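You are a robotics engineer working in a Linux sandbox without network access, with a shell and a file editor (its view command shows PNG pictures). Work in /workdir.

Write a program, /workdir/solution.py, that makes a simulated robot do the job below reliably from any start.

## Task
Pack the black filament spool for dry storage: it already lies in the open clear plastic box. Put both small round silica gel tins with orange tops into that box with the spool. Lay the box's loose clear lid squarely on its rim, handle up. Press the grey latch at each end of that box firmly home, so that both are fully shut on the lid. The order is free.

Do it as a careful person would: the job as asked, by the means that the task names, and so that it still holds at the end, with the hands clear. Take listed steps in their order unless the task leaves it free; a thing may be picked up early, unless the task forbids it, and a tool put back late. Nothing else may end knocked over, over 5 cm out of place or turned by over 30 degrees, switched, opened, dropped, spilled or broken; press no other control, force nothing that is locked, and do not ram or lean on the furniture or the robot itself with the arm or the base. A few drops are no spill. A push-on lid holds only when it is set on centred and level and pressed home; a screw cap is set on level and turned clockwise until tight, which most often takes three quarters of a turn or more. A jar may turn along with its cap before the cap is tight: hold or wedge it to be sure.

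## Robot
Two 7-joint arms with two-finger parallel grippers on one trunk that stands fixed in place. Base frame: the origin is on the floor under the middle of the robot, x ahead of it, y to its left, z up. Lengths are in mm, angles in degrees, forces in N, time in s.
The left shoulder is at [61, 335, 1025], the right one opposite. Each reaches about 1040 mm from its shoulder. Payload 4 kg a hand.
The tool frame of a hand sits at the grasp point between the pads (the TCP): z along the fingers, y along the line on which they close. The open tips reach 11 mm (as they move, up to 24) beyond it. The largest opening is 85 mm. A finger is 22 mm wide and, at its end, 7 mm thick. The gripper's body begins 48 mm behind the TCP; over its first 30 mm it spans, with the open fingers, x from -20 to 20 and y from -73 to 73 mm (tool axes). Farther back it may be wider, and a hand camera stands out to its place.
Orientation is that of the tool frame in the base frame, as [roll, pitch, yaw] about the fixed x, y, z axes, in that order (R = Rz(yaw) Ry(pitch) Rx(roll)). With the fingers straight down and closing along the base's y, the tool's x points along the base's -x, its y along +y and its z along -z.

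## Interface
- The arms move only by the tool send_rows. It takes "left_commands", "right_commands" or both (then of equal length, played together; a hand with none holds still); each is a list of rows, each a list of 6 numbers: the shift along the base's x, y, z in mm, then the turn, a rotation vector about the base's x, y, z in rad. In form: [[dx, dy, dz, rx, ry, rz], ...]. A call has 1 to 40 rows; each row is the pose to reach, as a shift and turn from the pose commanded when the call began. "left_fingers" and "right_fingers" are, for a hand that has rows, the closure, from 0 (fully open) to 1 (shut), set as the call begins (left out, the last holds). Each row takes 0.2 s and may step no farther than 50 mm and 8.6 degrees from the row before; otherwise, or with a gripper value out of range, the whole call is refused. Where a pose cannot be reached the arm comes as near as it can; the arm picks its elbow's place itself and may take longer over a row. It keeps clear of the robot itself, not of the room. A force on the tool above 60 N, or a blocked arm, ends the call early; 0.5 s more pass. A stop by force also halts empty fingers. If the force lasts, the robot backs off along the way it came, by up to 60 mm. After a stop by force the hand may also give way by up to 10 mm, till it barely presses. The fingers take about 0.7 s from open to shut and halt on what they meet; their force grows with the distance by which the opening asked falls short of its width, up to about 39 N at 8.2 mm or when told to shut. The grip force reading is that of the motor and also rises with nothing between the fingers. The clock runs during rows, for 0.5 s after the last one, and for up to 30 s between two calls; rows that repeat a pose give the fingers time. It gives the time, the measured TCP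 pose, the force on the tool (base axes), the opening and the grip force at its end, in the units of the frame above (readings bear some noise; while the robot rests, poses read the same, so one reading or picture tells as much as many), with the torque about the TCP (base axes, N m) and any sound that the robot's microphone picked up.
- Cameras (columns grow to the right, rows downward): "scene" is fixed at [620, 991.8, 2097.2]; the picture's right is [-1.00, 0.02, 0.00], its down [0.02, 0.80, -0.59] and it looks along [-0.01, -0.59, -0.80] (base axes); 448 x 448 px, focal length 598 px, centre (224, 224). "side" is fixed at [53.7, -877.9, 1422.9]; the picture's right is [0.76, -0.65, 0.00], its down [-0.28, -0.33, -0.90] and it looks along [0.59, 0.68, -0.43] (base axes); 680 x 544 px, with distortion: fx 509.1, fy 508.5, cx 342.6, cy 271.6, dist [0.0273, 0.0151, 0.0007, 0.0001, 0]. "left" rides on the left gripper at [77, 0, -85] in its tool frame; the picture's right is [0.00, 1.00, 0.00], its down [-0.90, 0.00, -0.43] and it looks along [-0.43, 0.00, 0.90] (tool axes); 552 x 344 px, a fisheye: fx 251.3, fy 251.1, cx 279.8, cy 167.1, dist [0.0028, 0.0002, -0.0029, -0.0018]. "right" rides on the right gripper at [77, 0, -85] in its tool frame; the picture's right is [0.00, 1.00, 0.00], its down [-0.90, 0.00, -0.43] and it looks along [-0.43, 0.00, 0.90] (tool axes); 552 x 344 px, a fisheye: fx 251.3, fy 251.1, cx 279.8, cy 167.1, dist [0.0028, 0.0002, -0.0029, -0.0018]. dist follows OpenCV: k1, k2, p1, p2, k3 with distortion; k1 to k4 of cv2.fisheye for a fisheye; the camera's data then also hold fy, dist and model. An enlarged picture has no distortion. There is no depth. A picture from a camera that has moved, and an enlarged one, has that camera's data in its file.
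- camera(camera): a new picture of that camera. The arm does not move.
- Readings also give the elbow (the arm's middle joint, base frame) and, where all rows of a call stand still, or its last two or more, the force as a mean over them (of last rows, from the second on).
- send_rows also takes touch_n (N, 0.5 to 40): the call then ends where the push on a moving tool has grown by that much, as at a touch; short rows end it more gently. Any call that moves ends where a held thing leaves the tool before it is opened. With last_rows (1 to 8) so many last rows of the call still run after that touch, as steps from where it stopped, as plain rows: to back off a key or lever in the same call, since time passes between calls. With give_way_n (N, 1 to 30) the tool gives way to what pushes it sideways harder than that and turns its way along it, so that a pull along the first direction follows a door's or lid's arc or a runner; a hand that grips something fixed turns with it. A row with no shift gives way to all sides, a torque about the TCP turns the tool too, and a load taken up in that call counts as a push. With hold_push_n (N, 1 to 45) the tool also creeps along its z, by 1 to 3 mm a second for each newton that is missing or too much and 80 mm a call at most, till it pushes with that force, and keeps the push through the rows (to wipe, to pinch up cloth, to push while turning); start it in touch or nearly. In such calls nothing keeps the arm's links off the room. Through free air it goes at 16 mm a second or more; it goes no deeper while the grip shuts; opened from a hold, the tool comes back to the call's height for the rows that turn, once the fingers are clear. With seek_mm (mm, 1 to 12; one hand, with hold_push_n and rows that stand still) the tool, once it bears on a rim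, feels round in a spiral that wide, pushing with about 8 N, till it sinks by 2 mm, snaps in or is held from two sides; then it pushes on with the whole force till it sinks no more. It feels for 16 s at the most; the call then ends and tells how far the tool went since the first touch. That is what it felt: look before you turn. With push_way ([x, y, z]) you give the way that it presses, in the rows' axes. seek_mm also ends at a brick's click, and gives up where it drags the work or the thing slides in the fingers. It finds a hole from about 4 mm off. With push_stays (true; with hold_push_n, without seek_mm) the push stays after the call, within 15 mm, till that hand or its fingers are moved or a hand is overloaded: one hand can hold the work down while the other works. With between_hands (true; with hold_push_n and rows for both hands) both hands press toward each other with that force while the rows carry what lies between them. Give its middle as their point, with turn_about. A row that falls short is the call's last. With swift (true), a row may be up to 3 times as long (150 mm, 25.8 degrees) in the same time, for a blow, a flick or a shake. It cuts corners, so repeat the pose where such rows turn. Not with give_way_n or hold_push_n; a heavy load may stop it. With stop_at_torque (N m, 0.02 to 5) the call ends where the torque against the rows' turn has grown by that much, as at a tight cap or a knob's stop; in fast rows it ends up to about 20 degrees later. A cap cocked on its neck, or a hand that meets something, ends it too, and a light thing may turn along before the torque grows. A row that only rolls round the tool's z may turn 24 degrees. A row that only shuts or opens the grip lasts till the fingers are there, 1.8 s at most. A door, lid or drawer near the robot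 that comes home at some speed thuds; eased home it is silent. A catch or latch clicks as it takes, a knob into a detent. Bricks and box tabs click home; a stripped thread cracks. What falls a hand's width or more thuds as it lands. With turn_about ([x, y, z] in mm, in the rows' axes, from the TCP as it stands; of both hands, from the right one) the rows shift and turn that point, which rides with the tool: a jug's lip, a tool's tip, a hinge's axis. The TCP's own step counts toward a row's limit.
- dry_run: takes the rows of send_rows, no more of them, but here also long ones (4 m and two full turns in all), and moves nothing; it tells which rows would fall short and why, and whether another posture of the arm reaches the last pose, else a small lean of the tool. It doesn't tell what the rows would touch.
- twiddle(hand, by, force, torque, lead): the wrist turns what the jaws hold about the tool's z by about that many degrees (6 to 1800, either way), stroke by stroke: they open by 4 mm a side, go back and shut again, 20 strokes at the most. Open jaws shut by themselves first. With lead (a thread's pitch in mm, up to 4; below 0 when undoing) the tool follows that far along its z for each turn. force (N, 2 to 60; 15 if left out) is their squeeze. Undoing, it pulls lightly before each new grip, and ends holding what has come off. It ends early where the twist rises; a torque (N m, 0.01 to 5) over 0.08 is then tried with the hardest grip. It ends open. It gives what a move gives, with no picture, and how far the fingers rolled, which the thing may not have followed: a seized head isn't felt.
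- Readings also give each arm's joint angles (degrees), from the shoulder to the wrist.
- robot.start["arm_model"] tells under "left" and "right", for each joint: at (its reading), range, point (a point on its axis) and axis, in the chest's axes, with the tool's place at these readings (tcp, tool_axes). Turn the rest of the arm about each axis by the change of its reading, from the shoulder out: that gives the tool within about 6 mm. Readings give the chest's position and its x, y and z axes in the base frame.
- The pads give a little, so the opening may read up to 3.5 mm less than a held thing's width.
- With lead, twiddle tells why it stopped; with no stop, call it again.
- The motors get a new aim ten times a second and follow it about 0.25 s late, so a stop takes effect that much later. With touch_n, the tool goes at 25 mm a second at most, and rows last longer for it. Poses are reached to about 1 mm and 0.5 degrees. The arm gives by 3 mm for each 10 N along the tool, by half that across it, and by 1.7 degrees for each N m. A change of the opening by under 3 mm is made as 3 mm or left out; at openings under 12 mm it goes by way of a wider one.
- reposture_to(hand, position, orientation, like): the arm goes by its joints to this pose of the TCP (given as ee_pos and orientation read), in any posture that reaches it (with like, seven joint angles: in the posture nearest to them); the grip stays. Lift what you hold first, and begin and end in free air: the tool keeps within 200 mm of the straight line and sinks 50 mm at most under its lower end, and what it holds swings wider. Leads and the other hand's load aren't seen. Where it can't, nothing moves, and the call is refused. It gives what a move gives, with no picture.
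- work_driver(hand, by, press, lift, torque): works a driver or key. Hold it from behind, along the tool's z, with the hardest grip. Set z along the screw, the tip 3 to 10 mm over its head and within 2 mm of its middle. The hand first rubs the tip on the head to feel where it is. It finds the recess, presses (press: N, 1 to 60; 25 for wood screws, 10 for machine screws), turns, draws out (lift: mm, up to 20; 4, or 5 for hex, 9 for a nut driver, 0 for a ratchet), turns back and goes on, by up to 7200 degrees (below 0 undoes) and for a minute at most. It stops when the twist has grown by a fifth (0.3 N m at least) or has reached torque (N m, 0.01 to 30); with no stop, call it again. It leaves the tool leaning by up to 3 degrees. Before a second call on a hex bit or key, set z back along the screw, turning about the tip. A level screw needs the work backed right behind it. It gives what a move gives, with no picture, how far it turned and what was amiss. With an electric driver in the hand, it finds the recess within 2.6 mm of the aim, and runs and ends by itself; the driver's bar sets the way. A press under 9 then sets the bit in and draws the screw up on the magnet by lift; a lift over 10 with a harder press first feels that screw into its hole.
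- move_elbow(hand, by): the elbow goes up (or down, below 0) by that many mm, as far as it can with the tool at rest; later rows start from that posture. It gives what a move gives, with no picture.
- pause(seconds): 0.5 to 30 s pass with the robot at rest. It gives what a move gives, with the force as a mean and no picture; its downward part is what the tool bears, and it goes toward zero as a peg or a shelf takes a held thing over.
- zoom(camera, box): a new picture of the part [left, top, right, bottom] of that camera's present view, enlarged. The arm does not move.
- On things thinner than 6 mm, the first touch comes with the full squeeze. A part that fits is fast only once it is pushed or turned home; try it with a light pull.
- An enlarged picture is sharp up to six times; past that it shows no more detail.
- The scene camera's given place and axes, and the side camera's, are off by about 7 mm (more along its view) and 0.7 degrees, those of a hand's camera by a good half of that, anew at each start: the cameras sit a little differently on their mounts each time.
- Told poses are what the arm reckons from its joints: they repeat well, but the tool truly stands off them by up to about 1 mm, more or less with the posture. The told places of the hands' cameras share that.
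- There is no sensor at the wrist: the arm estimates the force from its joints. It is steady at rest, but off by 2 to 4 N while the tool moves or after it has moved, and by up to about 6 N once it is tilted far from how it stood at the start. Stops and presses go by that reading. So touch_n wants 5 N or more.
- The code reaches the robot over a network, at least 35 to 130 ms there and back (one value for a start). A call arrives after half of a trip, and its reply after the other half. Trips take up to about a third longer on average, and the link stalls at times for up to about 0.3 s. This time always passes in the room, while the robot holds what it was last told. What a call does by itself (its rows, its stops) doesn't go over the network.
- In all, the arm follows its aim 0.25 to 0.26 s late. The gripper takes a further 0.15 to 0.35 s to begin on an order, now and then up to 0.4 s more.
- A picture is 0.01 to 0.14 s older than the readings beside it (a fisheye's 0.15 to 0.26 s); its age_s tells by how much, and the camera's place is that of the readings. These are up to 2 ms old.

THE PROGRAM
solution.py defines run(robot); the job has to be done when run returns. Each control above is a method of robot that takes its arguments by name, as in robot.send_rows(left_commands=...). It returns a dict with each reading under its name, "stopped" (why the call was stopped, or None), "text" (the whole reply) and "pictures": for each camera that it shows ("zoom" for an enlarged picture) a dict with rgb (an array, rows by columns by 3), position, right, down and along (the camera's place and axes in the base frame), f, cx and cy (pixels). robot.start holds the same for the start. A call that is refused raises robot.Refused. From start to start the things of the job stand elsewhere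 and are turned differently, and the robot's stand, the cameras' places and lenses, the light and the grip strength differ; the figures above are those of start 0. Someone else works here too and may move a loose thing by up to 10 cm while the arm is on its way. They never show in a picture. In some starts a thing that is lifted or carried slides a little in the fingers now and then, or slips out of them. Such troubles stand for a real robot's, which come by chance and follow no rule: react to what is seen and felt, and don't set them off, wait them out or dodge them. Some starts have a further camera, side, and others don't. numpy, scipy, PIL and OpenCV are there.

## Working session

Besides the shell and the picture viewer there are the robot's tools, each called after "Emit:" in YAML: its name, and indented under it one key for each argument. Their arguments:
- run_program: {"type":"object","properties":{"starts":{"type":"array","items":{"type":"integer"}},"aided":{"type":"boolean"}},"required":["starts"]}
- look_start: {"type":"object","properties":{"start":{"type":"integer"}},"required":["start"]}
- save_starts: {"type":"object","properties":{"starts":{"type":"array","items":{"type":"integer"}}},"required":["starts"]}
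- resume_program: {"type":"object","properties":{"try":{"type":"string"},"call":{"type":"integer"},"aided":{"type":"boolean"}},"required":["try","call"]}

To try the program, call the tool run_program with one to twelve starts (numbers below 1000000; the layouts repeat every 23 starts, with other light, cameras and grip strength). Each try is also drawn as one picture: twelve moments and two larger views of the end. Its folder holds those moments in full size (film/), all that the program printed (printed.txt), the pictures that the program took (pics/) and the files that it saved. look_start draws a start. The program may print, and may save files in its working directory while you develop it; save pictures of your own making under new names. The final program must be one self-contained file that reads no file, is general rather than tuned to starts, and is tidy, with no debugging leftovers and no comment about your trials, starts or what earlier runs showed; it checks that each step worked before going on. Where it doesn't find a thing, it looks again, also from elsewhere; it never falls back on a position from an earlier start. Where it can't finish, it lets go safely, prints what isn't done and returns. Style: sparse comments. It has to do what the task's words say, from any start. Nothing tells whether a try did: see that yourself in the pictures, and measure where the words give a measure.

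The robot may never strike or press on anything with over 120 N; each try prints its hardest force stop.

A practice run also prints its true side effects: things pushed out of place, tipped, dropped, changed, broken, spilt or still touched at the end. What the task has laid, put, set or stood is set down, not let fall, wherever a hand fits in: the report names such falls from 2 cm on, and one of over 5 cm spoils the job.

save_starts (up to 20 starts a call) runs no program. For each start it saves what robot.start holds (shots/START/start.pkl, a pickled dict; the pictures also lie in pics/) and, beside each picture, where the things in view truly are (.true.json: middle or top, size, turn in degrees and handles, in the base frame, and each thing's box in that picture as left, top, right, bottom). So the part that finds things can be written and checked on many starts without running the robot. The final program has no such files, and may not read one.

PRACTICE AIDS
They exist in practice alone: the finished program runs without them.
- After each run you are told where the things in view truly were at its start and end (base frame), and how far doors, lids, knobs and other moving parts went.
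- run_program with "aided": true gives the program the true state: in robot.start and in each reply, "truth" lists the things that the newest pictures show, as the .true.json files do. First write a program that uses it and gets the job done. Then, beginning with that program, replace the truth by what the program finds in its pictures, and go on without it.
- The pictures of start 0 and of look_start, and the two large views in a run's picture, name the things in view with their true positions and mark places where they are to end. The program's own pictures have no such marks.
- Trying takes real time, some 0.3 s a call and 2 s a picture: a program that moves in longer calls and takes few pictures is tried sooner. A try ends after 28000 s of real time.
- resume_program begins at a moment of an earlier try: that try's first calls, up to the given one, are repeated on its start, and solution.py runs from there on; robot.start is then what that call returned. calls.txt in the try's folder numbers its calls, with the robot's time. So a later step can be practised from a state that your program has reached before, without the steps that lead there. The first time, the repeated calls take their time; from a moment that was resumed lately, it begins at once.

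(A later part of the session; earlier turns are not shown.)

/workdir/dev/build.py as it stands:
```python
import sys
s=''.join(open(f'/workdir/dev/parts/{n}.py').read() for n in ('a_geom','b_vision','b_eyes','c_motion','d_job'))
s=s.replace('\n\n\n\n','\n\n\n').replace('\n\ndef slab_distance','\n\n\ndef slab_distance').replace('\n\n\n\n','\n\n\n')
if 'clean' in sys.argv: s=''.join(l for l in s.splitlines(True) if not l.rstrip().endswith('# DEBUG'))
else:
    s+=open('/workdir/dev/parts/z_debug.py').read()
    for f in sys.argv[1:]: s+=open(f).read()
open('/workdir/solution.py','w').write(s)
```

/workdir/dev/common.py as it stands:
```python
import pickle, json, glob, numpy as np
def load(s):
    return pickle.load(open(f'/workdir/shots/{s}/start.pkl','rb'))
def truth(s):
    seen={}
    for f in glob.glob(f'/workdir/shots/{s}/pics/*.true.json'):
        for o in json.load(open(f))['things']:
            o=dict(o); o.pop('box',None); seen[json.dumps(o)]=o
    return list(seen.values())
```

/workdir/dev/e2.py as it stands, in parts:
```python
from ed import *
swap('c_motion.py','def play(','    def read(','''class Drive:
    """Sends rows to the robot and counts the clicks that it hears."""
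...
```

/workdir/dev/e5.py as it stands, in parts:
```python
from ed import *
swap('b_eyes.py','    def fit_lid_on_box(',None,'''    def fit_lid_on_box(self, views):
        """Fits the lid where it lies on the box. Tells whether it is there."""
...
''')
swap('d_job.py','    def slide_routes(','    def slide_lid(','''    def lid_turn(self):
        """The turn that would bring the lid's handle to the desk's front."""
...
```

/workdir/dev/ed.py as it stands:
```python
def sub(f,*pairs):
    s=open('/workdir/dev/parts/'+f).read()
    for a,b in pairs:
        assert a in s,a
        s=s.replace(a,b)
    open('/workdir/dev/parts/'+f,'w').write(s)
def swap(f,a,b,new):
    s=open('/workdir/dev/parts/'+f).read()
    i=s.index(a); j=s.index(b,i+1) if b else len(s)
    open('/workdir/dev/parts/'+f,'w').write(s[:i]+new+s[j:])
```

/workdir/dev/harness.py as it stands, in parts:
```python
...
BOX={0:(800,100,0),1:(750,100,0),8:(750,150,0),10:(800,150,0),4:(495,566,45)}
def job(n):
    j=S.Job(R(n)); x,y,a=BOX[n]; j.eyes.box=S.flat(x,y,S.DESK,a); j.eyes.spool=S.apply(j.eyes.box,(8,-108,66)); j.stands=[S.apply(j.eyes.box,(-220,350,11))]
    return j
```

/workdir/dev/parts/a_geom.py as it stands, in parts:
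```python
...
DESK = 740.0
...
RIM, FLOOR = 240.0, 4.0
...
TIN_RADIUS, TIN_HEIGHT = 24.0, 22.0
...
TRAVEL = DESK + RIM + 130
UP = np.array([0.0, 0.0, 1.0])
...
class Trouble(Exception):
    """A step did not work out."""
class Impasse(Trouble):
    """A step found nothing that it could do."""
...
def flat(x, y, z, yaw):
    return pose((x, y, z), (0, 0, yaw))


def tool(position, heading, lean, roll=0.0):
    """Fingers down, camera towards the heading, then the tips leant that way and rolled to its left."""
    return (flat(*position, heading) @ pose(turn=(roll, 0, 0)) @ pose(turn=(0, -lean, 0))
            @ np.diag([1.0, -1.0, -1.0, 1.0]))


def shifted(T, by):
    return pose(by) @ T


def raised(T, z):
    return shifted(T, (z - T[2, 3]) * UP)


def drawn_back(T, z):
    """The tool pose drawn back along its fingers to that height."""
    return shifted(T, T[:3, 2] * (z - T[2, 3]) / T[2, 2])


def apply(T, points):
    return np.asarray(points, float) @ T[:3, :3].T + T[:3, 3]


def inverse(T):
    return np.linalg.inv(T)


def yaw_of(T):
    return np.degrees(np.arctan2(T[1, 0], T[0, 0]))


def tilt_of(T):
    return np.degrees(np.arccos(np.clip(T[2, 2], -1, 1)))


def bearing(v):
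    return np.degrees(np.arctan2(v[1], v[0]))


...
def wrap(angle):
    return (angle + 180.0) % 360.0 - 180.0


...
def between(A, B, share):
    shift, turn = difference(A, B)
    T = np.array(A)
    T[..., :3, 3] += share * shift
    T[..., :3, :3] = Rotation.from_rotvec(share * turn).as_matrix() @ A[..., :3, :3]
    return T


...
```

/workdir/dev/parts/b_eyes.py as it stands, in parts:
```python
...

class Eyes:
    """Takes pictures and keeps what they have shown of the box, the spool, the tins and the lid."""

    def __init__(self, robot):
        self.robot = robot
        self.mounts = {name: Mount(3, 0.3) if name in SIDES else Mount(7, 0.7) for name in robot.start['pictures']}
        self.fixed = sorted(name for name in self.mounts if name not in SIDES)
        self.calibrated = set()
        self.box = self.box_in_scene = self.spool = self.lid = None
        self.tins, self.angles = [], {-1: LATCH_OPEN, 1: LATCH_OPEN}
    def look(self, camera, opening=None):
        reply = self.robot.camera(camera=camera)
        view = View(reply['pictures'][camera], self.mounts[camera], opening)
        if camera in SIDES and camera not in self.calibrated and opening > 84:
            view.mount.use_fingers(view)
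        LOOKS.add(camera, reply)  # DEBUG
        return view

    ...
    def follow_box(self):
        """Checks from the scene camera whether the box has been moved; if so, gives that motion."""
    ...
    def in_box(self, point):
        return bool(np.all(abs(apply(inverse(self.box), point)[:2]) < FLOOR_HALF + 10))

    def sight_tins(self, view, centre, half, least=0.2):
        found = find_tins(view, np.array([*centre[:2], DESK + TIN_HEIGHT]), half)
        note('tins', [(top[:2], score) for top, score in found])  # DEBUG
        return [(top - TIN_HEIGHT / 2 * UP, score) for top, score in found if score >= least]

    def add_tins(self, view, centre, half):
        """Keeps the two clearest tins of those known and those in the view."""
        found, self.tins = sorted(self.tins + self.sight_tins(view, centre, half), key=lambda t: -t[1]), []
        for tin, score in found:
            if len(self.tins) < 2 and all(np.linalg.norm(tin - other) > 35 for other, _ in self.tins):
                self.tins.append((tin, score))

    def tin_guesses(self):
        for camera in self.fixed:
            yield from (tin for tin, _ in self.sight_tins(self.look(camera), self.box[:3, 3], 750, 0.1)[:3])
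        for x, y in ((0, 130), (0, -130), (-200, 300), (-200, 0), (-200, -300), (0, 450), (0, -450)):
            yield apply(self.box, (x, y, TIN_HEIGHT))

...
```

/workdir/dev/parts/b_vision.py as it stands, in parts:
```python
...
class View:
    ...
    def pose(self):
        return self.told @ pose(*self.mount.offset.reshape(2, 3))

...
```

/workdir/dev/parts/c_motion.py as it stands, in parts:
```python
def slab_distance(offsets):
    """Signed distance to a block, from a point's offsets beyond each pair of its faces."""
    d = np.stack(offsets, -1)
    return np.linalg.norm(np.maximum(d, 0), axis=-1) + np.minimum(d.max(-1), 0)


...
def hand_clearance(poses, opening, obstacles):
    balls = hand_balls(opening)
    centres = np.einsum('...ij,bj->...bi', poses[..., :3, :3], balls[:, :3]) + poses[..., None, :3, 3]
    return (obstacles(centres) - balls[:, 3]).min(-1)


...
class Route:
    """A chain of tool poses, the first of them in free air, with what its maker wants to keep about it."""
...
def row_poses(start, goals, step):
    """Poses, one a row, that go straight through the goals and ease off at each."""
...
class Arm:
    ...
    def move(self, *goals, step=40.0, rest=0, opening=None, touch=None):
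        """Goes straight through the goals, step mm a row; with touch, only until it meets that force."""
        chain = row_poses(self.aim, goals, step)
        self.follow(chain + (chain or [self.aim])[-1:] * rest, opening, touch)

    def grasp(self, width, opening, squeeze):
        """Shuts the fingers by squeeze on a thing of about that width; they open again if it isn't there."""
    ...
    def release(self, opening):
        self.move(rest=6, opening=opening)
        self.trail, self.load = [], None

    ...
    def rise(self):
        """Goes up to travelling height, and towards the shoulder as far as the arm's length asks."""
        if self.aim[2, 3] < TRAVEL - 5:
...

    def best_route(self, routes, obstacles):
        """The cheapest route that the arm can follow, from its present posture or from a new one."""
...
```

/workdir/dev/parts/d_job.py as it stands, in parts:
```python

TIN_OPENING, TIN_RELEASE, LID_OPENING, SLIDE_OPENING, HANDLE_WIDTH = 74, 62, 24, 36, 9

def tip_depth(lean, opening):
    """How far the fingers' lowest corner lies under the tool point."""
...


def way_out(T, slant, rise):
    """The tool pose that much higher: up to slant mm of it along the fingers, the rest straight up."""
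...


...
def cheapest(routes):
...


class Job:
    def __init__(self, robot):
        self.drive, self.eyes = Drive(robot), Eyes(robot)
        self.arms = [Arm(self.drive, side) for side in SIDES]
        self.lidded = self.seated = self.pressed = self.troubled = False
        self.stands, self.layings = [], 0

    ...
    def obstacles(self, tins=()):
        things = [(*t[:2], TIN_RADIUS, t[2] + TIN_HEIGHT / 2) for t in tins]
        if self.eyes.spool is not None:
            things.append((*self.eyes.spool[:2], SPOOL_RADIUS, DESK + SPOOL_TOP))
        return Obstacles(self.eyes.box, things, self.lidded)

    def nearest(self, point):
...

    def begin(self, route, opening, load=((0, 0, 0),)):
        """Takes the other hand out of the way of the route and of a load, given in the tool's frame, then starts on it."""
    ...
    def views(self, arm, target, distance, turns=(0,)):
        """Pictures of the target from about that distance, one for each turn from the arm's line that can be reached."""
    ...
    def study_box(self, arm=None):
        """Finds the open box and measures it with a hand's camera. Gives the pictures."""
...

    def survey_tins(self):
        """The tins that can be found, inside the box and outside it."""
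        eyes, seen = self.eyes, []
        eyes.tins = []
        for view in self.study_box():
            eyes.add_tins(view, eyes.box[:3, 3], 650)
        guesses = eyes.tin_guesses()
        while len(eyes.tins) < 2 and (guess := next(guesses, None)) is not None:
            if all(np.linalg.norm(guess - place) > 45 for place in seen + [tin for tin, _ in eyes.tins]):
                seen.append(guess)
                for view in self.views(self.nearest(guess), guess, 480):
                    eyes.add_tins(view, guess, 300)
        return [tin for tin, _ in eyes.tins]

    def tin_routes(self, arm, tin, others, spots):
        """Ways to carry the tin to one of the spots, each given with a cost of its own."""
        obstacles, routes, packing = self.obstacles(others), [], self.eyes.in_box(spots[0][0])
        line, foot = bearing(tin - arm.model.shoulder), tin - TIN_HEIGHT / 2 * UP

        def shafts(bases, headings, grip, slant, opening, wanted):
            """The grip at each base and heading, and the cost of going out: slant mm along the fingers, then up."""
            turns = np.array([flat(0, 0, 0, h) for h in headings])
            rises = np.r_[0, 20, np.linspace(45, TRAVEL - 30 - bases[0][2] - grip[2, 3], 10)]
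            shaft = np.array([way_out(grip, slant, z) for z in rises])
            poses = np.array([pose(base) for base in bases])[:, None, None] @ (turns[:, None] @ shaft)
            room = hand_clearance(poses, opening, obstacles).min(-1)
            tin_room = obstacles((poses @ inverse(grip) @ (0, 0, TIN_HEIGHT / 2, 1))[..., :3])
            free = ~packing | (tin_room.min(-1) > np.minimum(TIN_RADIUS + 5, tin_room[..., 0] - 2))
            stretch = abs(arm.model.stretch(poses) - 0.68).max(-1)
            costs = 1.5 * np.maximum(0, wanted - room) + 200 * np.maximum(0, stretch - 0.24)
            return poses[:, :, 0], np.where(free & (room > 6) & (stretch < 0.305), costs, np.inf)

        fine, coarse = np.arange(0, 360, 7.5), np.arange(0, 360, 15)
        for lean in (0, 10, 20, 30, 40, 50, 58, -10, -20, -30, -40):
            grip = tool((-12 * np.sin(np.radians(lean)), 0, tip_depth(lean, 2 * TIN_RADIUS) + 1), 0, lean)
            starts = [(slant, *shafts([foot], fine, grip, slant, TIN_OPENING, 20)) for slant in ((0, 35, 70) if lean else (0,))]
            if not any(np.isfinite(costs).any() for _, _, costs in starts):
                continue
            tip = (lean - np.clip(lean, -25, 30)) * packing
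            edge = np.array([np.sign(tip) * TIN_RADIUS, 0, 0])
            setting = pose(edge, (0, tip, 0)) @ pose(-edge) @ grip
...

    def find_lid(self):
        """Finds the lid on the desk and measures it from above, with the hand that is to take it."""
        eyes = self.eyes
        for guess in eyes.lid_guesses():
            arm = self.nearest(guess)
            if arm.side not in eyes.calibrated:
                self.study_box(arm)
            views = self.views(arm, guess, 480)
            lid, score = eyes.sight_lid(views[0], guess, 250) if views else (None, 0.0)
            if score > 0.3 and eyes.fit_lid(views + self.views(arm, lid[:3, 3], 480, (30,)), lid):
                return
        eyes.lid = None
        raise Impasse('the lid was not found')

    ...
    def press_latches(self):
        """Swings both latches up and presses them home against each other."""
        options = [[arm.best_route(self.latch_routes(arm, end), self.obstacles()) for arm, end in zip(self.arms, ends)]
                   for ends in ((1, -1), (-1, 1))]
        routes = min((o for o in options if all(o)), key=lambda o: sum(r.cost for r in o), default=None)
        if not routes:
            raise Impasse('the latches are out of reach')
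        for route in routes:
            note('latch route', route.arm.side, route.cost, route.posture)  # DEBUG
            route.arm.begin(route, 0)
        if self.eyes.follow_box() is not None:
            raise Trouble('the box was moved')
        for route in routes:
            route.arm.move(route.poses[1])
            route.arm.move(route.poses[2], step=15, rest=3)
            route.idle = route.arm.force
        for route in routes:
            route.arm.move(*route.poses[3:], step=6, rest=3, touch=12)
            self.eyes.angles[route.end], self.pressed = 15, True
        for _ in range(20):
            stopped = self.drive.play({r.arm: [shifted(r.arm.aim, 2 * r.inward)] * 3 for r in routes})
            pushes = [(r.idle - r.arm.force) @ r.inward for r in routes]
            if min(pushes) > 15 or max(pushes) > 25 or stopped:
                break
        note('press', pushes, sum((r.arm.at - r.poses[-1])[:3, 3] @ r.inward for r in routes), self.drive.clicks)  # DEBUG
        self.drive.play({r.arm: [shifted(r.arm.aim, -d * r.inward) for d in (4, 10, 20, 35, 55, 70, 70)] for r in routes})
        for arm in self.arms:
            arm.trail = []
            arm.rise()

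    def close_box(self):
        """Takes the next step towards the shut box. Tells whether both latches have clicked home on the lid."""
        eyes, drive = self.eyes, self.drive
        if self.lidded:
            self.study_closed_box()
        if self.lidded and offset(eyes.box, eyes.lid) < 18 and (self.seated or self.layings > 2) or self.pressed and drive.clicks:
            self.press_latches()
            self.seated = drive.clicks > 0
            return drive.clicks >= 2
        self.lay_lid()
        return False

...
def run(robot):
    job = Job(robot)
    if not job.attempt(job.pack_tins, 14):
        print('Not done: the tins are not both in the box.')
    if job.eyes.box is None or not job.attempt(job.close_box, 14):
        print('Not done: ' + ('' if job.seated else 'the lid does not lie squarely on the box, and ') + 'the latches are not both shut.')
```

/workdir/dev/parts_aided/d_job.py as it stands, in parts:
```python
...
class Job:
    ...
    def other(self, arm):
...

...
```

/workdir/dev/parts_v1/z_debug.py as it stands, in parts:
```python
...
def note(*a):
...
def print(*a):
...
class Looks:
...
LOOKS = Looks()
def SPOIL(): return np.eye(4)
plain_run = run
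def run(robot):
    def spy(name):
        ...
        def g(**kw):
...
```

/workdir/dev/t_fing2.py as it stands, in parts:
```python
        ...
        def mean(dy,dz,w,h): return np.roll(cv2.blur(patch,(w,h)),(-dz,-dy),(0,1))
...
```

```bash
cd /workdir/runs/028_start106; grep -n 'look#\|tins\|view' log.txt | sed -n 8,60p | cut -c1-130; ls pics | grep -v json | head -40
```

```text
11:   18 tins [[[239 512] 0.31] [[1062 382] 0.10]]
12:   18 tins [[[240 512] 0.32] [[89 659] 0.31]]
13:   18 tins [[[89 658] 0.32] [[239 512] 0.24]]
15:   29 look#4 call 9 move_tin.follow_box scene
17:   32 look#5 call 11 pack_tins.move_tin left
18:   32 tins [[[92 658] 0.56]]
23:   50 view left [493 565 980] 0 [<450.3 542.6 1275.9 |28.1> 5.2 None]
24:   57 look#6 call 21 study_box.views left
27:   57 tins [[[239 512] 0.32] [[1060 381] 0.11]]
28:   57 look#7 call 22 survey_tins.tin_guesses scene
29:   57 tins [[[235 507] 0.45]]
30:   57 look#8 call 23 survey_tins.tin_guesses side
31:   57 tins [[[1212 137] 0.22] [[259 503] 0.17] [[283 151] 0.16] [[1085 624] 0.11] [[1076 501] 0.10]]
32:   57 view left [1212 137 751] 0 [<914.1 187.5 1085.1 |-9.5> 18.4 None]
34:   70 look#9 call 27 survey_tins.views left
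35:   70 tins []
36:   70 view left [283 151 751] 0 [<245.1 181.2 1126.9 |-38.4> 11.4 [-59 36.0 -146 111 32.9 88 -49.2]]
37:   80 look#10 call 31 survey_tins.views left
38:   80 tins []
39:   80 view left [401 657 762] 0 [<366.3 624.5 1137.9 |43.2> 7.8 [-104 35.0 -106 88 45.5 87 -40.4]]
40:   84 look#11 call 34 survey_tins.views left
41:   84 tins [[[240 512] 0.38]]
42:   84 view left [585 473 762] 0 [<538.4 460.9 1137.9 |14.9> 0.00 None]
43:   87 look#12 call 36 survey_tins.views left
44:   87 tins []
45:   87 view left [140 637 762] 0 [<126.8 590.4 1137.9 |74.5> 9.6 [-74 -19.1 1.29 107 0.03 75 1.29]]
46:   94 look#13 call 39 survey_tins.views left
47:   94 tins [[[241 511] 0.47]]
48:   94 view left [351 424 762] 0 [<305.5 409.9 1137.9 |17.3> 0.00 None]
49:   97 look#14 call 41 survey_tins.views left
50:   97 tins [[[240 513] 0.51]]
51:   97 view left [563 212 762] 0 [<516.4 222.7 1137.9 |-13.3> 0.00 None]
52:  101 look#15 call 43 survey_tins.views left
53:  101 tins []
54:  101 view left [175 884 762] 0 [<165.2 837.2 1137.9 |77.7> 0.00 None]
55:  107 look#16 call 45 survey_tins.views left
56:  107 tins [[[-131 1153] 0.10] [[-131 1137] 0.09] [[234 1150] 0.09]]
57:  107 view left [811 247 762] 0 [<686.4 260.6 1119.7 |-6.4> 4.0 None]
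58:  113 look#17 call 47 survey_tins.views left
59:  113 tins []
61:  127 look#18 call 50 move_tin.follow_box scene
63:  131 look#19 call 52 pack_tins.move_tin left
64:  131 tins [[[242 512] 0.60]]
67:  148 look#20 call 57 move_tin.follow_box scene
70:  160 view left [493 565 980] 0 [<397.3 514.3 1259.4 |28.1> 15.5 [-106 29.1 -128 82 -136 -92 142]]
71:  169 look#21 call 65 study_box.views left
74:  169 tins [[[419 714] 0.45]]
75:  169 look#22 call 66 survey_tins.tin_guesses scene
76:  169 tins [[[404 711] 0.12]]
77:  169 look#23 call 67 survey_tins.tin_guesses side
78:  169 tins [[[1212 138] 0.22] [[283 151] 0.14] [[1085 624] 0.11] [[1076 501] 0.10]]
79:  169 view left [1212 138 751] 0 [<914.0 187.6 1085.1 |-9.5> 18.0 None]
80:  177 look#24 call 69 survey_tins.views left
000_left.png
000_right.png
000_scene.png
000_side.png
001_scene.png
004_left.png
006_left.png
009_left.png
012_scene.png
014_left.png
028_left.png
029_scene.png
030_side.png
036_left.png
041_left.png
045_left.png
047_left.png
051_left.png
053_left.png
056_left.png
059_left.png
062_left.png
066_scene.png
068_left.png
075_scene.png
085_left.png
086_scene.png
087_side.png
089_left.png
093_left.png
095_left.png
099_left.png
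101_left.png
105_left.png
107_left.png
109_left.png
112_left.png
114_left.png
116_left.png
117_scene.png
```

```bash
cd /workdir/runs/028_start106; python3 - <<'E'
from PIL import Image
a=Image.open('pics/014_left.png'); b=Image.open('pics/051_left.png')
m=Image.new('RGB',(1104,688))
m.paste(a,(0,0)); m.paste(b,(552,0))
m.paste(a.crop((190,90,374,205)).resize((552,344),Image.BICUBIC),(0,344))
m.paste(b.crop((160,70,344,185)).resize((552,344),Image.BICUBIC),(552,344))
m.save('/workdir/dev/m.png')
E
```

```text
(no output)
```

View /workdir/dev/m.png

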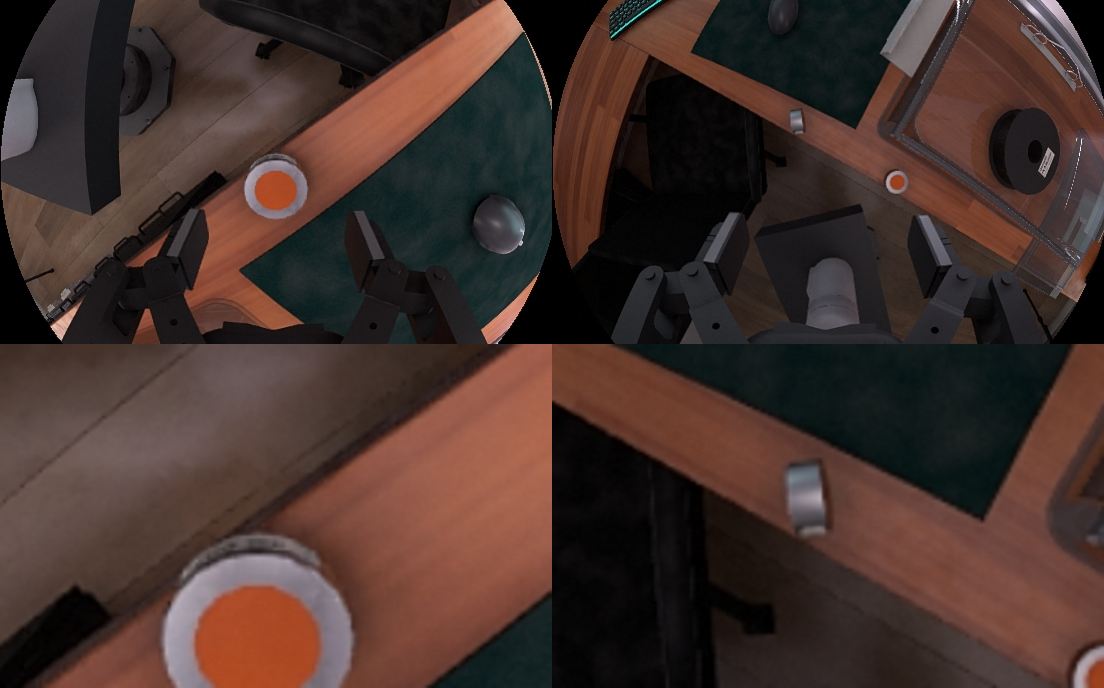

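```bash
cd /workdir/dev; cp -r parts parts_v2; cat harness.py h_tin.py; cat fake.py | head -60
```

```text
# offline planner harness
import sys, time, numpy as np, importlib.util, os
from common import *
os.chdir('/tmp')
spec=importlib.util.spec_from_file_location('sol','/workdir/solution.py'); S=importlib.util.module_from_spec(spec); spec.loader.exec_module(S)
globals().update({k:v for k,v in vars(S).items() if not k.startswith('__') and k!='print'})
np.set_printoptions(suppress=True,precision=1,linewidth=170,legacy='1.25')
class R:
    def __init__(s,n): s.start=load(n)
BOX={0:(800,100,0),1:(750,100,0),8:(750,150,0),10:(800,150,0),4:(495,566,45)}
def job(n):
    j=S.Job(R(n)); x,y,a=BOX[n]; j.eyes.box=S.flat(x,y,S.DESK,a); j.eyes.spool=S.apply(j.eyes.box,(8,-108,66)); j.stands=[S.apply(j.eyes.box,(-220,350,11))]
    return j
from harness import *
for n in map(int,sys.argv[1:]):
    j=job(n); B=j.eyes.box; other=[apply(B,(-24,126,15))]
    print('box',BOX[n])
    for y in (-60,20,100,160,220,280,340,420,540):
        row=[]
        for x in (-222,-200,-185,-172)+((-140,-120) if y>260 else ()):
            t=time.time(); r=j.tin_route(apply(B,(x,y,11)),other)
            if r is None: row.append('   -----      ')
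            else:
                p=apply(inverse(B),r.poses[-2][:3,3]); lean=180-tilt_of(r.poses[3])
                row.append('%s%3.0f l%2.0f %-6s'%(r.arm.side[0],r.cost,lean,'' if j.eyes.in_box(r.poses[-2][:3,3]) else '>%d'%p[1]))
        print('%4d'%y,*row,'%.0fs'%(time.time()-t),flush=True)
# kinematic stand-in for the robot: checks plans without the simulator
import sys, time, numpy as np, importlib.util
from common import *
from scipy.spatial.transform import Rotation
def loadsol():
    spec=importlib.util.spec_from_file_location('sol','/workdir/solution.py'); m=importlib.util.module_from_spec(spec); spec.loader.exec_module(m); return m
S=loadsol()
class Fake:
    fake=True
    class Refused(Exception): pass
    def __init__(s,n):
        s.start=load(n); s.T=truth(n); s.start['truth']=s.T
        s.k={a:S.Kinematics(s.start,a) for a in('left','right')}; s.q={a:s.k[a].zero[None].copy() for a in s.k}
        s.aim={a:s.k[a].forward(s.q[a])[0][0] for a in s.k}; s.w={a:85 for a in s.k}; s.t=0; s.held={}
    def reply(s):
        r={'stopped':None,'text':'t: 0','t':s.t,'truth':s.T}
        for a in s.k:
            T=s.k[a].forward(s.q[a])[0][0]
            r[a+'_ee_pos']=T[:3,3]; r[a+'_orientation']=Rotation.from_matrix(T[:3,:3]).as_euler('xyz',degrees=True)
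            r[a+'_joint angles']=s.q[a][0].round(); r[a+'_width']=s.w[a]; r[a+'_ft_force']=[0,0,0]
        return r
    def send_rows(s,**kw):
        for a in s.k:
            if a+'_fingers' in kw:
                s.w[a]=85*(1-kw[a+'_fingers'])
                if kw[a+'_fingers']<1: s.held.pop(a,None)
                else:
                    for o in s.T:
                        P=S.flat(*o.get('centre',[0,0,0]),o.get('yaw',0))
                        if o['name']=='silica gel tin' and np.linalg.norm(P[:3,3]-s.aim[a][:3,3])<30: s.w[a]=47; s.held[a]=(o,S.inverse(s.aim[a])@P)
                        if o['name']=='low storage box lid' and np.linalg.norm(S.apply(P,[0,-100,18])-s.aim[a][:3,3])<55: s.w[a]=10; s.held[a]=(o,S.inverse(s.aim[a])@P)
            base=s.aim[a]; prev=base
            for row in kw.get(a+'_commands',[]):
                T=base.copy(); T[:3,3]+=row[:3]; T[:3,:3]=Rotation.from_rotvec(row[3:]).as_matrix()@T[:3,:3]
                d,an=S.apart(prev,T); assert d<=50 and an<=8.6,(d,an); prev=T
                s.q[a],e,_=s.k[a].approach(s.q[a],T[None],5); s.aim[a]=T; s.t+=.2
            if a in s.held:
                o,G=s.held[a]; P=s.aim[a]@G; o['centre']=P[:3,3].round(1).tolist(); o['yaw']=round(S.yaw_of(P),1)
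        return s.reply()
    def reposture_to(s,hand,position,orientation,like):
        s.q[hand]=np.array([like]); s.aim[hand]=s.k[hand].forward(s.q[hand])[0][0]; s.t+=5; return s.reply()
    def camera(s,camera):
        r=s.reply(); r['pictures']={camera:{'position':[0,0,0]}}; return r
if __name__=='__main__':
    for n in sys.argv[1:]:
        t=time.time(); f=Fake(int(n)); print('=====',n); S.run(f); print('cpu',time.time()-t,'robot',f.t)
```

```bash
cd /workdir/dev; python3 - <<'E'
from ed import *
sub('b_eyes.py',
('''class Eyes:
''','''class Tin:
    """Where a tin stands and how clearly its orange top was seen; for one on its edge, the heading of its axis."""

    def __init__(self, place, score=0.0, axis=None):
        self.foot, self.score, self.axis = np.array([*place[:2], DESK]), score, axis
        self.height, self.width = (TIN_HEIGHT, 2 * TIN_RADIUS) if axis is None else (2 * TIN_RADIUS, TIN_HEIGHT)

    def distance(self, place):
        return np.linalg.norm(self.foot[:2] - place[:2])


class Eyes:
'''),
('''        return [(top - TIN_HEIGHT / 2 * UP, score) for top, score in found if score >= least]
''','''        return [Tin(top, score) for top, score in found if score >= least]
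'''),
('''    def add_tins(self, view, centre, half):
        """Keeps the two clearest tins of those known and those in the view."""
        found, self.tins = sorted(self.tins + self.sight_tins(view, centre, half), key=lambda t: -t[1]), []
        for tin, score in found:
            if len(self.tins) < 2 and all(np.linalg.norm(tin - other) > 35 for other, _ in self.tins):
                self.tins.append((tin, score))
''','''    def add_tins(self, tins):
        """Keeps the two clearest of these tins and those known."""
        found, self.tins = sorted(self.tins + tins, key=lambda tin: -tin.score), []
        for tin in found:
            if len(self.tins) < 2 and all(tin.distance(other.foot) > 35 for other in self.tins):
                self.tins.append(tin)
'''),
('yield from (tin for tin, _ in self.sight_tins(self.look(camera), self.box[:3, 3], 750, 0.1)[:3])','yield from (tin.foot for tin in self.sight_tins(self.look(camera), self.box[:3, 3], 750, 0.1)[:3])'),
('for x, y in ((0, 130), (0, -130), (-200, 300), (-200, 0), (-200, -300), (0, 450), (0, -450)):\n            yield apply(self.box, (x, y, TIN_HEIGHT))',
 'for x, y in ((-50, 400), (-200, 300), (0, 130), (0, -130), (-200, 0), (-200, -300), (0, -450)):\n            yield apply(self.box, (x, y, 0))'),
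)
sub('d_job.py',
('things = [(*t[:2], TIN_RADIUS, t[2] + TIN_HEIGHT / 2) for t in tins]','things = [(*tin.foot[:2], TIN_RADIUS, DESK + tin.height + FLOOR) for tin in tins]'),
('self.stands, self.layings = [], 0','self.stands, self.stowed, self.layings = [], [], 0'),
('TIN_OPENING, TIN_RELEASE, LID','TIN_OPENING, LID'),('= 74, 62, 24','= 74, 24'),
)
swap('d_job.py','    def survey_tins(','    def find_lid(','''    def survey_tins(self):
        """The tins that can be found, inside the box and outside it: by their orange tops, or else as overturned ones."""
        eyes, seen, patches = self.eyes, [], []
        eyes.tins = list(self.stowed)
        for view in self.study_box():
            eyes.add_tins(eyes.sight_tins(view, eyes.box[:3, 3], 650))
        guesses = eyes.tin_guesses()
        while len(eyes.tins) < 2 and (guess := next(guesses, None)) is not None:
            if all(np.linalg.norm(guess - place) > 45 for place in seen + [tin.foot for tin in eyes.tins]):
                seen.append(guess)
                for view in self.views(self.nearest(guess), guess, 480):
                    eyes.add_tins(eyes.sight_tins(view, guess, 300))
        return eyes.tins

    def tin_grips(self, arm, tin, obstacles, spots, packing):
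        """Costs, slants of the way in and tool poses for taking the tin and for setting it on one of the spots."""
        def shafts(bases, headings, grip, slant, opening, wanted):
            """The grip at each base and heading, and the cost of going out: slant mm along the fingers, then up."""
            turns = np.array([flat(0, 0, 0, h) for h in headings])
            rises = np.r_[0, 20, np.linspace(45, TRAVEL - 30 - bases[0][2] - grip[2, 3], 10)]
            shaft = np.array([way_out(grip, slant, z) for z in rises])
            poses = np.array([pose(base) for base in bases])[:, None, None] @ (turns[:, None] @ shaft)
            room = hand_clearance(poses, opening, obstacles).min(-1)
            tin_room = obstacles((poses @ inverse(grip) @ (0, 0, TIN_HEIGHT / 2, 1))[..., :3])
            free = (not packing) | (tin_room.min(-1) > np.minimum(TIN_RADIUS + 5, tin_room[..., 0] - 2))
            stretch = abs(arm.model.stretch(poses) - 0.68).max(-1)
            costs = 1.5 * np.maximum(0, wanted - room) + 200 * np.maximum(0, stretch - 0.24)
            return poses[:, :, 0], np.where(free & (room > 6) & (stretch < 0.305), costs, np.inf)

        line, coarse = bearing(tin.foot - arm.model.shoulder), np.arange(0, 360, 15)
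        fine = np.arange(0, 360, 7.5) if tin.axis is None else tin.axis + np.array([78, 90, 102, -78, -90, -102])
        for lean in (0, 10, 20, 30, 40, 50, 58, -10, -20, -30, -40):
            grip = tool((-12 * np.sin(np.radians(lean)), 0, tip_depth(lean, tin.width) + 1), 0, lean)
            starts = [(slant, *shafts([tin.foot], fine, grip, slant, TIN_OPENING, 20)) for slant in ((0, 35, 70) if lean else (0,))]
            if not any(np.isfinite(costs).any() for _, _, costs in starts):
                continue
            tip = (lean - np.clip(lean, -25, 30)) * packing
            edge = np.array([np.sign(tip) * TIN_RADIUS, 0, 0])
            setting = pose(edge, (0, tip, 0)) @ pose(-edge) @ grip
            places, place_costs = shafts([s for s, _ in spots], coarse, setting, np.inf, tin.width + 14, 25)
            place_costs += np.array([cost for _, cost in spots])[:, None] + abs(lean - 10) / 5 + abs(tip) / 4
            for slant, (picks,), (pick_costs,) in starts:
                for pick, heading, cost in zip(picks, fine, pick_costs):
                    costs = cost + place_costs + abs(wrap(coarse - heading)) / 20 + abs(wrap(heading - line)) / 25 + slant / 5
                    for k in np.argsort(costs.min(0))[:7:2]:
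                        if np.isfinite(costs[:, k].min()):
                            yield costs[:, k].min(), slant, pick, places[costs[:, k].argmin(), k]

    def low_way(self, pick, place, obstacles):
        """Three poses that carry a tin close over the desk, straight or round a corner."""
        start, end = shifted(pick, 14 * UP), shifted(place, 14 * UP)
        way, axes = (end - start)[:3, 3], self.eyes.box[:3, 1::-1].T
        corners = [shifted(T, s * axis * (way @ axis)) for axis in axes for T, s in ((start, 1), (end, -1))]
        for corner in (between(start, end, 0.5), *corners):
            poses = np.array([start, *row_poses(start, [corner, end], 35)])
            room = obstacles(poses[:, :3, 3]) - TIN_RADIUS
            if hand_clearance(poses, 50, obstacles).min() > 8 and room.min() > min(12, room[0] - 2):
                return start, corner, end
        return None

    def tin_routes(self, arm, tin, obstacles, spots):
        packing = self.eyes.in_box(spots[0][0])
        for cost, slant, pick, place in sorted(self.tin_grips(arm, tin, obstacles, spots, packing), key=lambda g: g[0])[:400]:
            lifted, height = way_out(pick, slant, max(35, slant)), DESK + RIM + 60
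            way = (lifted, raised(lifted, height), drawn_back(place, height)) if packing else self.low_way(pick, place, obstacles)
            if way:
                down = [way_out(pick, slant, z) for z in (TRAVEL - 30 - pick[2, 3], 70, 35, 0)]
                yield Route([*down, shifted(pick, 5 * UP), *way, place, drawn_back(place, TRAVEL - 30)],
                            cost + 30 * (arm is not self.nearest(tin.foot)))

    def tin_plan(self, tin, others, spots):
        """The best way to carry the tin to one of the spots, each given with a cost of its own."""
        obstacles = self.obstacles(others)
        spots = [(s, cost) for s, cost in spots if obstacles(s + 10 * UP) > TIN_RADIUS + 20]
        return cheapest(arm.best_route(itertools.islice(self.tin_routes(arm, tin, obstacles, spots), 120), obstacles)
                        for arm in self.arms if spots)

    def tin_route(self, tin, others):
        """Into the box; from the desk's edge or an awkward place, first low over the desk to a better one."""
        eyes, front = self.eyes, self.front()
        grid = [apply(eyes.box, (x, y, FLOOR)) for x in range(-75, 101, 25) for y in range(-150, 151, 25)]
        spots = [(s, 0 if any(eyes.in_box(t.foot) for t in others) else 20 - np.linalg.norm(s - eyes.spool) / 12) for s in grid]

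        def packing(tin):
            route, depth = self.tin_plan(tin, others, spots), apply(inverse(eyes.box), tin.foot)[0] - front
            return route, (route.cost + 0.3 * max(0, 160 - depth) if route else np.inf)

        direct, cost = packing(tin)
        if cost < 30 or direct and not tin.score:
            return direct
        end = np.sign(apply(inverse(eyes.box), np.mean(self.stands, 0))[1])
        for places in (itertools.product(front + np.array([160, 120, 80]), end * np.array([360, 395])),
                       itertools.product([front], range(-200, 401, 100))):
            stops = [(s, packing(Tin(s))[1]) for s in apply(eyes.box, [(x, y, 0) for x, y in places])]
            relay = self.tin_plan(tin, others, [(s, c + tin.distance(s) / 40) for s, c in stops if c < cost - 20])
            if relay and relay.cost < cost + 30:
                return relay
        return direct

    def move_tin(self, route, tin):
        eyes, arm = self.eyes, route.arm
        note('tin route', arm.side, route.cost, route.posture, [(T, 180 - tilt_of(T)) for T in route.poses[[3, -2]]])  # DEBUG
        self.begin(route, TIN_OPENING)
        if eyes.follow_box() is not None:
            raise Trouble('the box was moved')
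        _, near, *ends, across, place, out = route.poses
        arm.move(near, rest=3)
        seen = eyes.sight_tins(eyes.look(arm.side, arm.width), tin.foot, 60, 0.15) if tin.score else [tin]
        if not seen or tin.distance(seen[0].foot) > 12:
            raise Trouble('the tin is not where it was seen')
        near, nearer, pick, loose, lifted, onward = (shifted(T, seen[0].foot - tin.foot) for T in (near, *ends))
        arm.move(near, nearer, pick, step=10, touch=12)
        if arm.at[2, 3] > pick[2, 3] + 5:
            raise Trouble('the fingers met something on their way to the tin')
        arm.grasp(tin.width, TIN_OPENING, 5.5)
        arm.move(loose, lifted, step=10)
        SPILL(self, arm, route)  # DEBUG
        packing = eyes.in_box(place[:3, 3])
        arm.move(onward, across, step=35 if packing else 20)
        motion = eyes.follow_box() if packing else None
        if motion is not None:
            across, place, out = motion @ np.array([across, place, out])
        if packing:
            arm.move(across, drawn_back(place, place[2, 3] + 28), step=35)
        arm.move(shifted(place, -UP), step=5, touch=8)
        note('placed', arm.width, arm.at[:3, 3] - place[:3, 3], arm.force)  # DEBUG
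        if arm.at[2, 3] > place[2, 3] + 19:
            raise Trouble('something is in the way of the tin')
        arm.release(tin.width + 14)
        if packing and not tin.score:
            self.stowed.append(Tin(apply(place @ inverse(pick), tin.foot), 0.0, tin.axis))
        arm.move(drawn_back(place, place[2, 3] + 90), out, step=30)

    def pack_tins(self):
        """Moves a tin that is still outside. Tells whether both are in the box."""
        tins = self.survey_tins()
        outside = [tin for tin in tins if not self.eyes.in_box(tin.foot)]
        self.stands += [tin.foot for tin in outside]
        for tin in sorted(outside, key=lambda tin: -apply(inverse(self.eyes.box), tin.foot) @ (2, np.sign(0), 0)):
            route = self.tin_route(tin, [other for other in tins if other is not tin])
            if route:
                self.move_tin(route, tin)
                return False
        if outside or len(tins) < 2:
            raise Impasse('a tin is out of reach' if outside else 'a tin was not found')
        return True

''')
sub('d_job.py',
('''        for tin in sorted(outside, key=lambda tin: -apply(inverse(self.eyes.box), tin.foot) @ (2, np.sign(0), 0)):
''','''        for tin in sorted(outside, key=lambda tin: -abs(apply(inverse(self.eyes.box), tin.foot)[:2] + (300, 0)).sum()):
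'''),
('''        for arm in self.arms:
            arm.trail = []
            arm.rise()
''','''        for arm in self.arms:
            arm.trail = []
        for route in routes:
            route.arm.move(route.poses[0], step=25)
'''),
('''        eyes, drive = self.eyes, self.drive
        if self.lidded:
''','''        eyes, drive = self.eyes, self.drive
        if self.pressed and drive.clicks >= 2:
            return True
        if self.lidded:
'''),
('job.pack_tins, 14','job.pack_tins, 20'),
)
sub('z_debug.py',("def SPOIL(): return np.eye(4)\n","def SPOIL(): return np.eye(4)\ndef SPILL(*a): pass\n"))
E
python3 build.py
sed -i 's/other=\[apply(B,(-24,126,15))\]/other=[Tin(apply(B,(-24,126,15)))]/; s/j.tin_route(apply(B,(x,y,11)),other)/j.tin_route(Tin(apply(B,(x,y,11)),0.5),other)/' h_tin.py
cat > h_tin4.py <<'E'
from harness import *
for n in map(int,sys.argv[1:]):
    j=job(n); B=j.eyes.box
    print('box',BOX[n])
    for (x,y),o in (((-220,350),(-220,280)),((-217,456),(-220,280)),((-220,280),(-215,170)),((-220,280),(-24,126)),((-212,200),(-24,126)),((-218,140),(-24,126)),((-208,102),(-24,126))):
        t=time.time(); tin=Tin(apply(B,(x,y,11)),.5); other=[Tin(apply(B,(*o,0)),.5)]; s=''
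        for k in range(4):
            r=j.tin_route(tin,other)
            if r is None: s+=' -----'; break
            p=r.poses[-2]@inverse(r.poses[3]); f=apply(p,tin.foot); l=apply(inverse(B),f)
            s+=' | %s%3.0f l%2.0f %s>(%d,%d)'%(r.arm.side[0],r.cost,180-tilt_of(r.poses[3]),'P' if r.posture is not None else ' ',l[0],l[1])
            if j.eyes.in_box(f): break
            tin=Tin(f,.5)
        print((x,y),s,'%.0fs'%(time.time()-t),flush=True)
E
(python3 h_tin4.py 0 8 > o0.txt 2>&1 &  python3 h_tin4.py 4 10 > o1.txt 2>&1; wait); cat o0.txt o1.txt
```

```text
Still running in the background as job /tmp/bash_jobs.1000/f74ae2a1c79d (pid 6804).
```

```bash
cd /workdir/dev; cat o0.txt o1.txt; ps aux | grep h_tin4 | head -3; nproc; uptime
```

```text
box (800, 100, 0)
(-220, 350)  | l 52 l20 P>(-59,395) | l 27 l30 P>(50,74) 29s
(-217, 456)  | l 47 l20 P>(-59,395) | l 27 l30 P>(50,74) 32s
(-220, 280)  | l 48 l20 P>(-60,395) | l 27 l30 P>(49,74) 33s
(-220, 280)  | l 47 l20 P>(-60,395) | l 26 l30 P>(25,49) 24s
(-212, 200)  | l 60 l30 P>(-60,395) | l 26 l30 P>(25,49) 22s
(-218, 140)  | l 56 l30 P>(-60,395) | l 26 l30 P>(25,49) 24s
(-208, 102)  | l 60 l20 P>(-60,394) | l 26 l30 P>(25,49) 25s
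box (750, 150, 0)
(-220, 350)  | l 52 l20 P>(-60,395) | l 28 l30 P>(75,99) 34s
(-217, 456)  | l 47 l30 P>(-60,395) | l 28 l30 P>(75,99) 32s
(-220, 280)  | l 50 l20 P>(-60,395) | l 28 l30 P>(75,99) 36s
(-220, 280)  | l 46 l20 P>(-60,395) | l 24 l20 P>(0,50) 25s
(-212, 200)  | l 58 l20 P>(-60,395) | l 24 l20 P>(0,50) 25s
(-218, 140)  | l 64 l30 P>(-59,395) | l 24 l20 P>(0,50) 23s
(-208, 102)  | l 59 l20 P>(-60,395) | l 24 l20 P>(0,50) 25s
box (495, 566, 45)
(-220, 350)  | l 22 l 0  >(-60,395) | l  6 l 0  >(-50,125) 29s
(-217, 456)  | l 16 l10  >(-60,395) | l  6 l 0  >(-50,124) 30s
(-220, 280)  | l 30 l10  >(-60,395) | l  6 l 0  >(-50,124) 32s
(-220, 280)  | l 30 l10  >(-60,395) | l  6 l10  >(24,74) 22s
(-212, 200)  | l 77 l40  >(-60,395) | l  6 l10  >(24,74) 20s
(-218, 140)  | r132 l50 P>(-220,-200) | l 15 l30  >(74,99) 82s
(-208, 102)  | r129 l50 P>(-220,-199) | l 15 l30  >(74,100) 82s
box (800, 150, 0)
(-220, 350)  | l 56 l20 P>(-99,394) | l 21 l20 P>(24,124) 89s
(-217, 456)  | l 52 l20 P>(-100,394) | l 21 l20 P>(24,124) 87s
(-220, 280)  | l 51 l20 P>(-100,394) | l 21 l20 P>(24,124) 93s
agent     6837  0.0  0.0   4320  2604 ?        S    17:56   0:00 grep h_tin4
2
 17:56:02 up  5:54,  0 users,  load average: 1.11, 1.29, 0.92
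```

```bash
cd /workdir/dev; pkill -f h_tin4; python3 - <<'E'
from ed import *
sub('d_job.py',
('''        return cheapest(arm.best_route(itertools.islice(self.tin_routes(arm, tin, obstacles, spots), 120), obstacles)
                        for arm in self.arms if spots)
''','''        best = None
        for arm in sorted(self.arms, key=lambda arm: tin.distance(arm.model.shoulder)):
            if spots and not (best and best.cost < 45):
                best = cheapest([best, arm.best_route(itertools.islice(self.tin_routes(arm, tin, obstacles, spots), 120), obstacles)])
        return best
'''),
('''        for places in (itertools.product(front + np.array([160, 120, 80]), end * np.array([360, 395])),
                       itertools.product([front], range(-200, 401, 100))):
            stops = [(s, packing(Tin(s))[1]) for s in apply(eyes.box, [(x, y, 0) for x, y in places])]
''','''        for places in ([(front + d, end * 395, 0) for d in (160, 120, 70, 10)], [(front, y, 0) for y in range(-200, 301, 100)]):
            stops = [(s, packing(Tin(s))[1]) for s in apply(eyes.box, places)]
'''))
E
python3 build.py; cat > h_t5.py <<'E'
from harness import *
import cProfile,pstats
j=job(0); B=j.eyes.box; other=[Tin(apply(B,(-24,126,0)),.5)]
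grid = [apply(B, (x, y, FLOOR)) for x in range(-75, 101, 25) for y in range(-150, 151, 25)]
ob=j.obstacles(other)
spots=[(s,0) for s in grid if ob(s + 10 * UP) > TIN_RADIUS + 20]
L=j.arms[0]
for x,y in ((-60,395),(-60,420),(-100,395),(-130,395)):
    tin=Tin(apply(B,(x,y,0)),.5)
    t=time.time(); rs=list(itertools.islice(j.tin_routes(L,tin,ob,spots),120)); t1=time.time()-t
    b=L.best_route(rs,ob)
    print(x,y,[(round(r.cost),round(yaw_of(r.poses[3])),round(180-tilt_of(r.poses[3]))) for r in rs[:6]],'best',b.cost,yaw_of(b.poses[3]),180-tilt_of(b.poses[3]),b.posture,'%.1f %.1f'%(t1,time.time()-t))
    print(L.model.stretch(b.poses).round(2).tolist())
cProfile.run('j.tin_plan(tin,other,spots)','/tmp/p'); pstats.Stats('/tmp/p').sort_stats('cumtime').print_stats(12)
E
timeout 300 python3 h_t5.py | cut -c1-220
```

```text
-60 395 [(6, -15, 30), (7, -22, 30), (7, -30, 30), (7, -15, 30), (7, -22, 30), (8, -30, 30)] best 25.798076137063816 -14.999999999999998 30.0 [  1.   42.   52.8  57.8 -57.6  76.8  58.7] 1.7 2.4
[0.88, 0.77, 0.77, 0.76, 0.76, 0.77, 0.85, 0.83, 0.89, 0.84]
-60 420 [(4, 15, 30), (5, 0, 30), (5, 22, 30), (5, 7, 30), (5, -8, 30), (5, 30, 30)] best 24.33733857233697 29.999999999999996 30.0 [  2.7  35.8  29.5  60.7 -12.5  57.6  -8.6] 1.5 2.0
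[0.87, 0.76, 0.75, 0.75, 0.75, 0.75, 0.84, 0.83, 0.92, 0.84]
-100 395 [(4, -22, 20), (4, -15, 20), (4, -8, 20), (5, 0, 20), (5, 0, 30), (5, 7, 30)] best 21.780690430042494 -15.000000000000002 20.0 [  0.7  41.9  51.9  52.5 -48.   85.1  53. ] 1.6 2.1
[0.9, 0.78, 0.77, 0.77, 0.77, 0.77, 0.87, 0.9, 0.92, 0.91]
-130 395 [(4, 15, 30), (4, -30, 20), (4, -22, 20), (4, -15, 20), (4, -8, 20), (5, 0, 20)] best 21.61621923771784 -30.00000000000003 20.0 [ -1.2  41.   52.9  55.  -50.8  90.   71.2] 1.8 2.4
[0.89, 0.77, 0.76, 0.76, 0.76, 0.76, 0.86, 0.9, 0.92, 0.91]
Sat Dec 26 17:56:39 2026    /tmp/p

         286973 function calls (286891 primitive calls) in 2.736 seconds

   Ordered by: cumulative time
   List reduced from 174 to 12 due to restriction <12>

   ncalls  tottime  percall  cumtime  percall filename:lineno(function)
        1    0.000    0.000    2.736    2.736 {built-in method builtins.exec}
        1    0.000    0.000    2.736    2.736 <string>:1(<module>)
        1    0.000    0.000    2.736    2.736 /workdir/solution.py:1093(tin_plan)
        1    0.001    0.001    2.732    2.732 /workdir/solution.py:869(best_route)
      121    0.002    0.000    1.988    0.016 /workdir/solution.py:1083(tin_routes)
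1655/1573    0.003    0.000    1.960    0.001 {built-in method builtins.sorted}
     1598    0.032    0.000    1.957    0.001 /workdir/solution.py:1037(tin_grips)
       41    0.020    0.000    1.887    0.046 /workdir/solution.py:1039(shafts)
       41    0.033    0.001    1.755    0.043 /workdir/solution.py:639(hand_clearance)
      229    0.140    0.001    1.524    0.007 /workdir/solution.py:605(__call__)
     1501    0.078    0.000    1.305    0.001 /workdir/solution.py:593(slab_distance)
    15964    1.170    0.000    1.170    0.000 {method 'reduce' of 'numpy.ufunc' objects}
```

```bash
cd /workdir/dev; python3 - <<'E'
from ed import *
sub('c_motion.py',('''    d = np.stack(offsets, -1)
    return np.linalg.norm(np.maximum(d, 0), axis=-1) + np.minimum(d.max(-1), 0)
''','''    d = np.array(offsets)
    return np.sqrt((np.maximum(d, 0) ** 2).sum(0)) + np.minimum(d.max(0), 0)
'''))
E
python3 build.py; (timeout 500 python3 h_tin4.py 10 1 > o0.txt 2>&1 &  timeout 500 python3 h_tin4.py 4 > o1.txt 2>&1; wait); cat o0.txt o1.txt
```

```text
box (800, 150, 0)
(-220, 350)  | l 56 l20 P>(-99,394) | l 21 l20 P>(24,124) 32s
(-217, 456)  | l 52 l20 P>(-100,394) | l 21 l20 P>(24,124) 33s
(-220, 280)  | l 51 l20 P>(-100,394) | l 21 l20 P>(24,124) 32s
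(-220, 280)  | l 50 l20 P>(-100,394) | l 21 l20 P>(0,50) 24s
(-212, 200)  | l 66 l30 P>(-100,395) | l 21 l20 P>(0,50) 23s
(-218, 140)  | l 62 l30 P>(-99,395) | l 21 l20 P>(0,50) 23s
(-208, 102)  | l 67 l20 P>(-100,395) | l 21 l20 P>(0,50) 23s
box (750, 100, 0)
(-220, 350)  | l 46 l20 P>(-60,395) | l 21 l30 P>(75,99) 13s
(-217, 456)  | l 39 l20 P>(-60,395) | l 21 l30 P>(75,99) 11s
(-220, 280)  | l 44 l20 P>(-60,395) | l 21 l30 P>(75,100) 12s
(-220, 280)  | l 40 l20 P>(-60,395) | l 18 l20 P>(0,50) 9s
(-212, 200)  | l 52 l20 P>(-60,395) | l 18 l20 P>(0,50) 10s
(-218, 140)  | l 54 l30 P>(-60,395) | l 18 l20 P>(0,50) 10s
(-208, 102)  | l 53 l20 P>(-60,395) | l 18 l20 P>(0,50) 10s
box (495, 566, 45)
(-220, 350)  | l 22 l 0  >(-60,395) | l  6 l 0  >(-50,125) 11s
(-217, 456)  | l 16 l10  >(-60,395) | l  6 l 0  >(-50,124) 10s
(-220, 280)  | l 30 l10  >(-60,395) | l  6 l 0  >(-50,124) 11s
(-220, 280)  | l 30 l10  >(-60,395) | l  6 l10  >(24,74) 7s
(-212, 200)  | l 77 l40  >(-60,395) | l  6 l10  >(24,74) 7s
(-218, 140)  | r132 l50 P>(-220,-200) | l 15 l30  >(74,99) 31s
(-208, 102)  | r129 l50 P>(-220,-199) | l 15 l30  >(74,100) 28s
```

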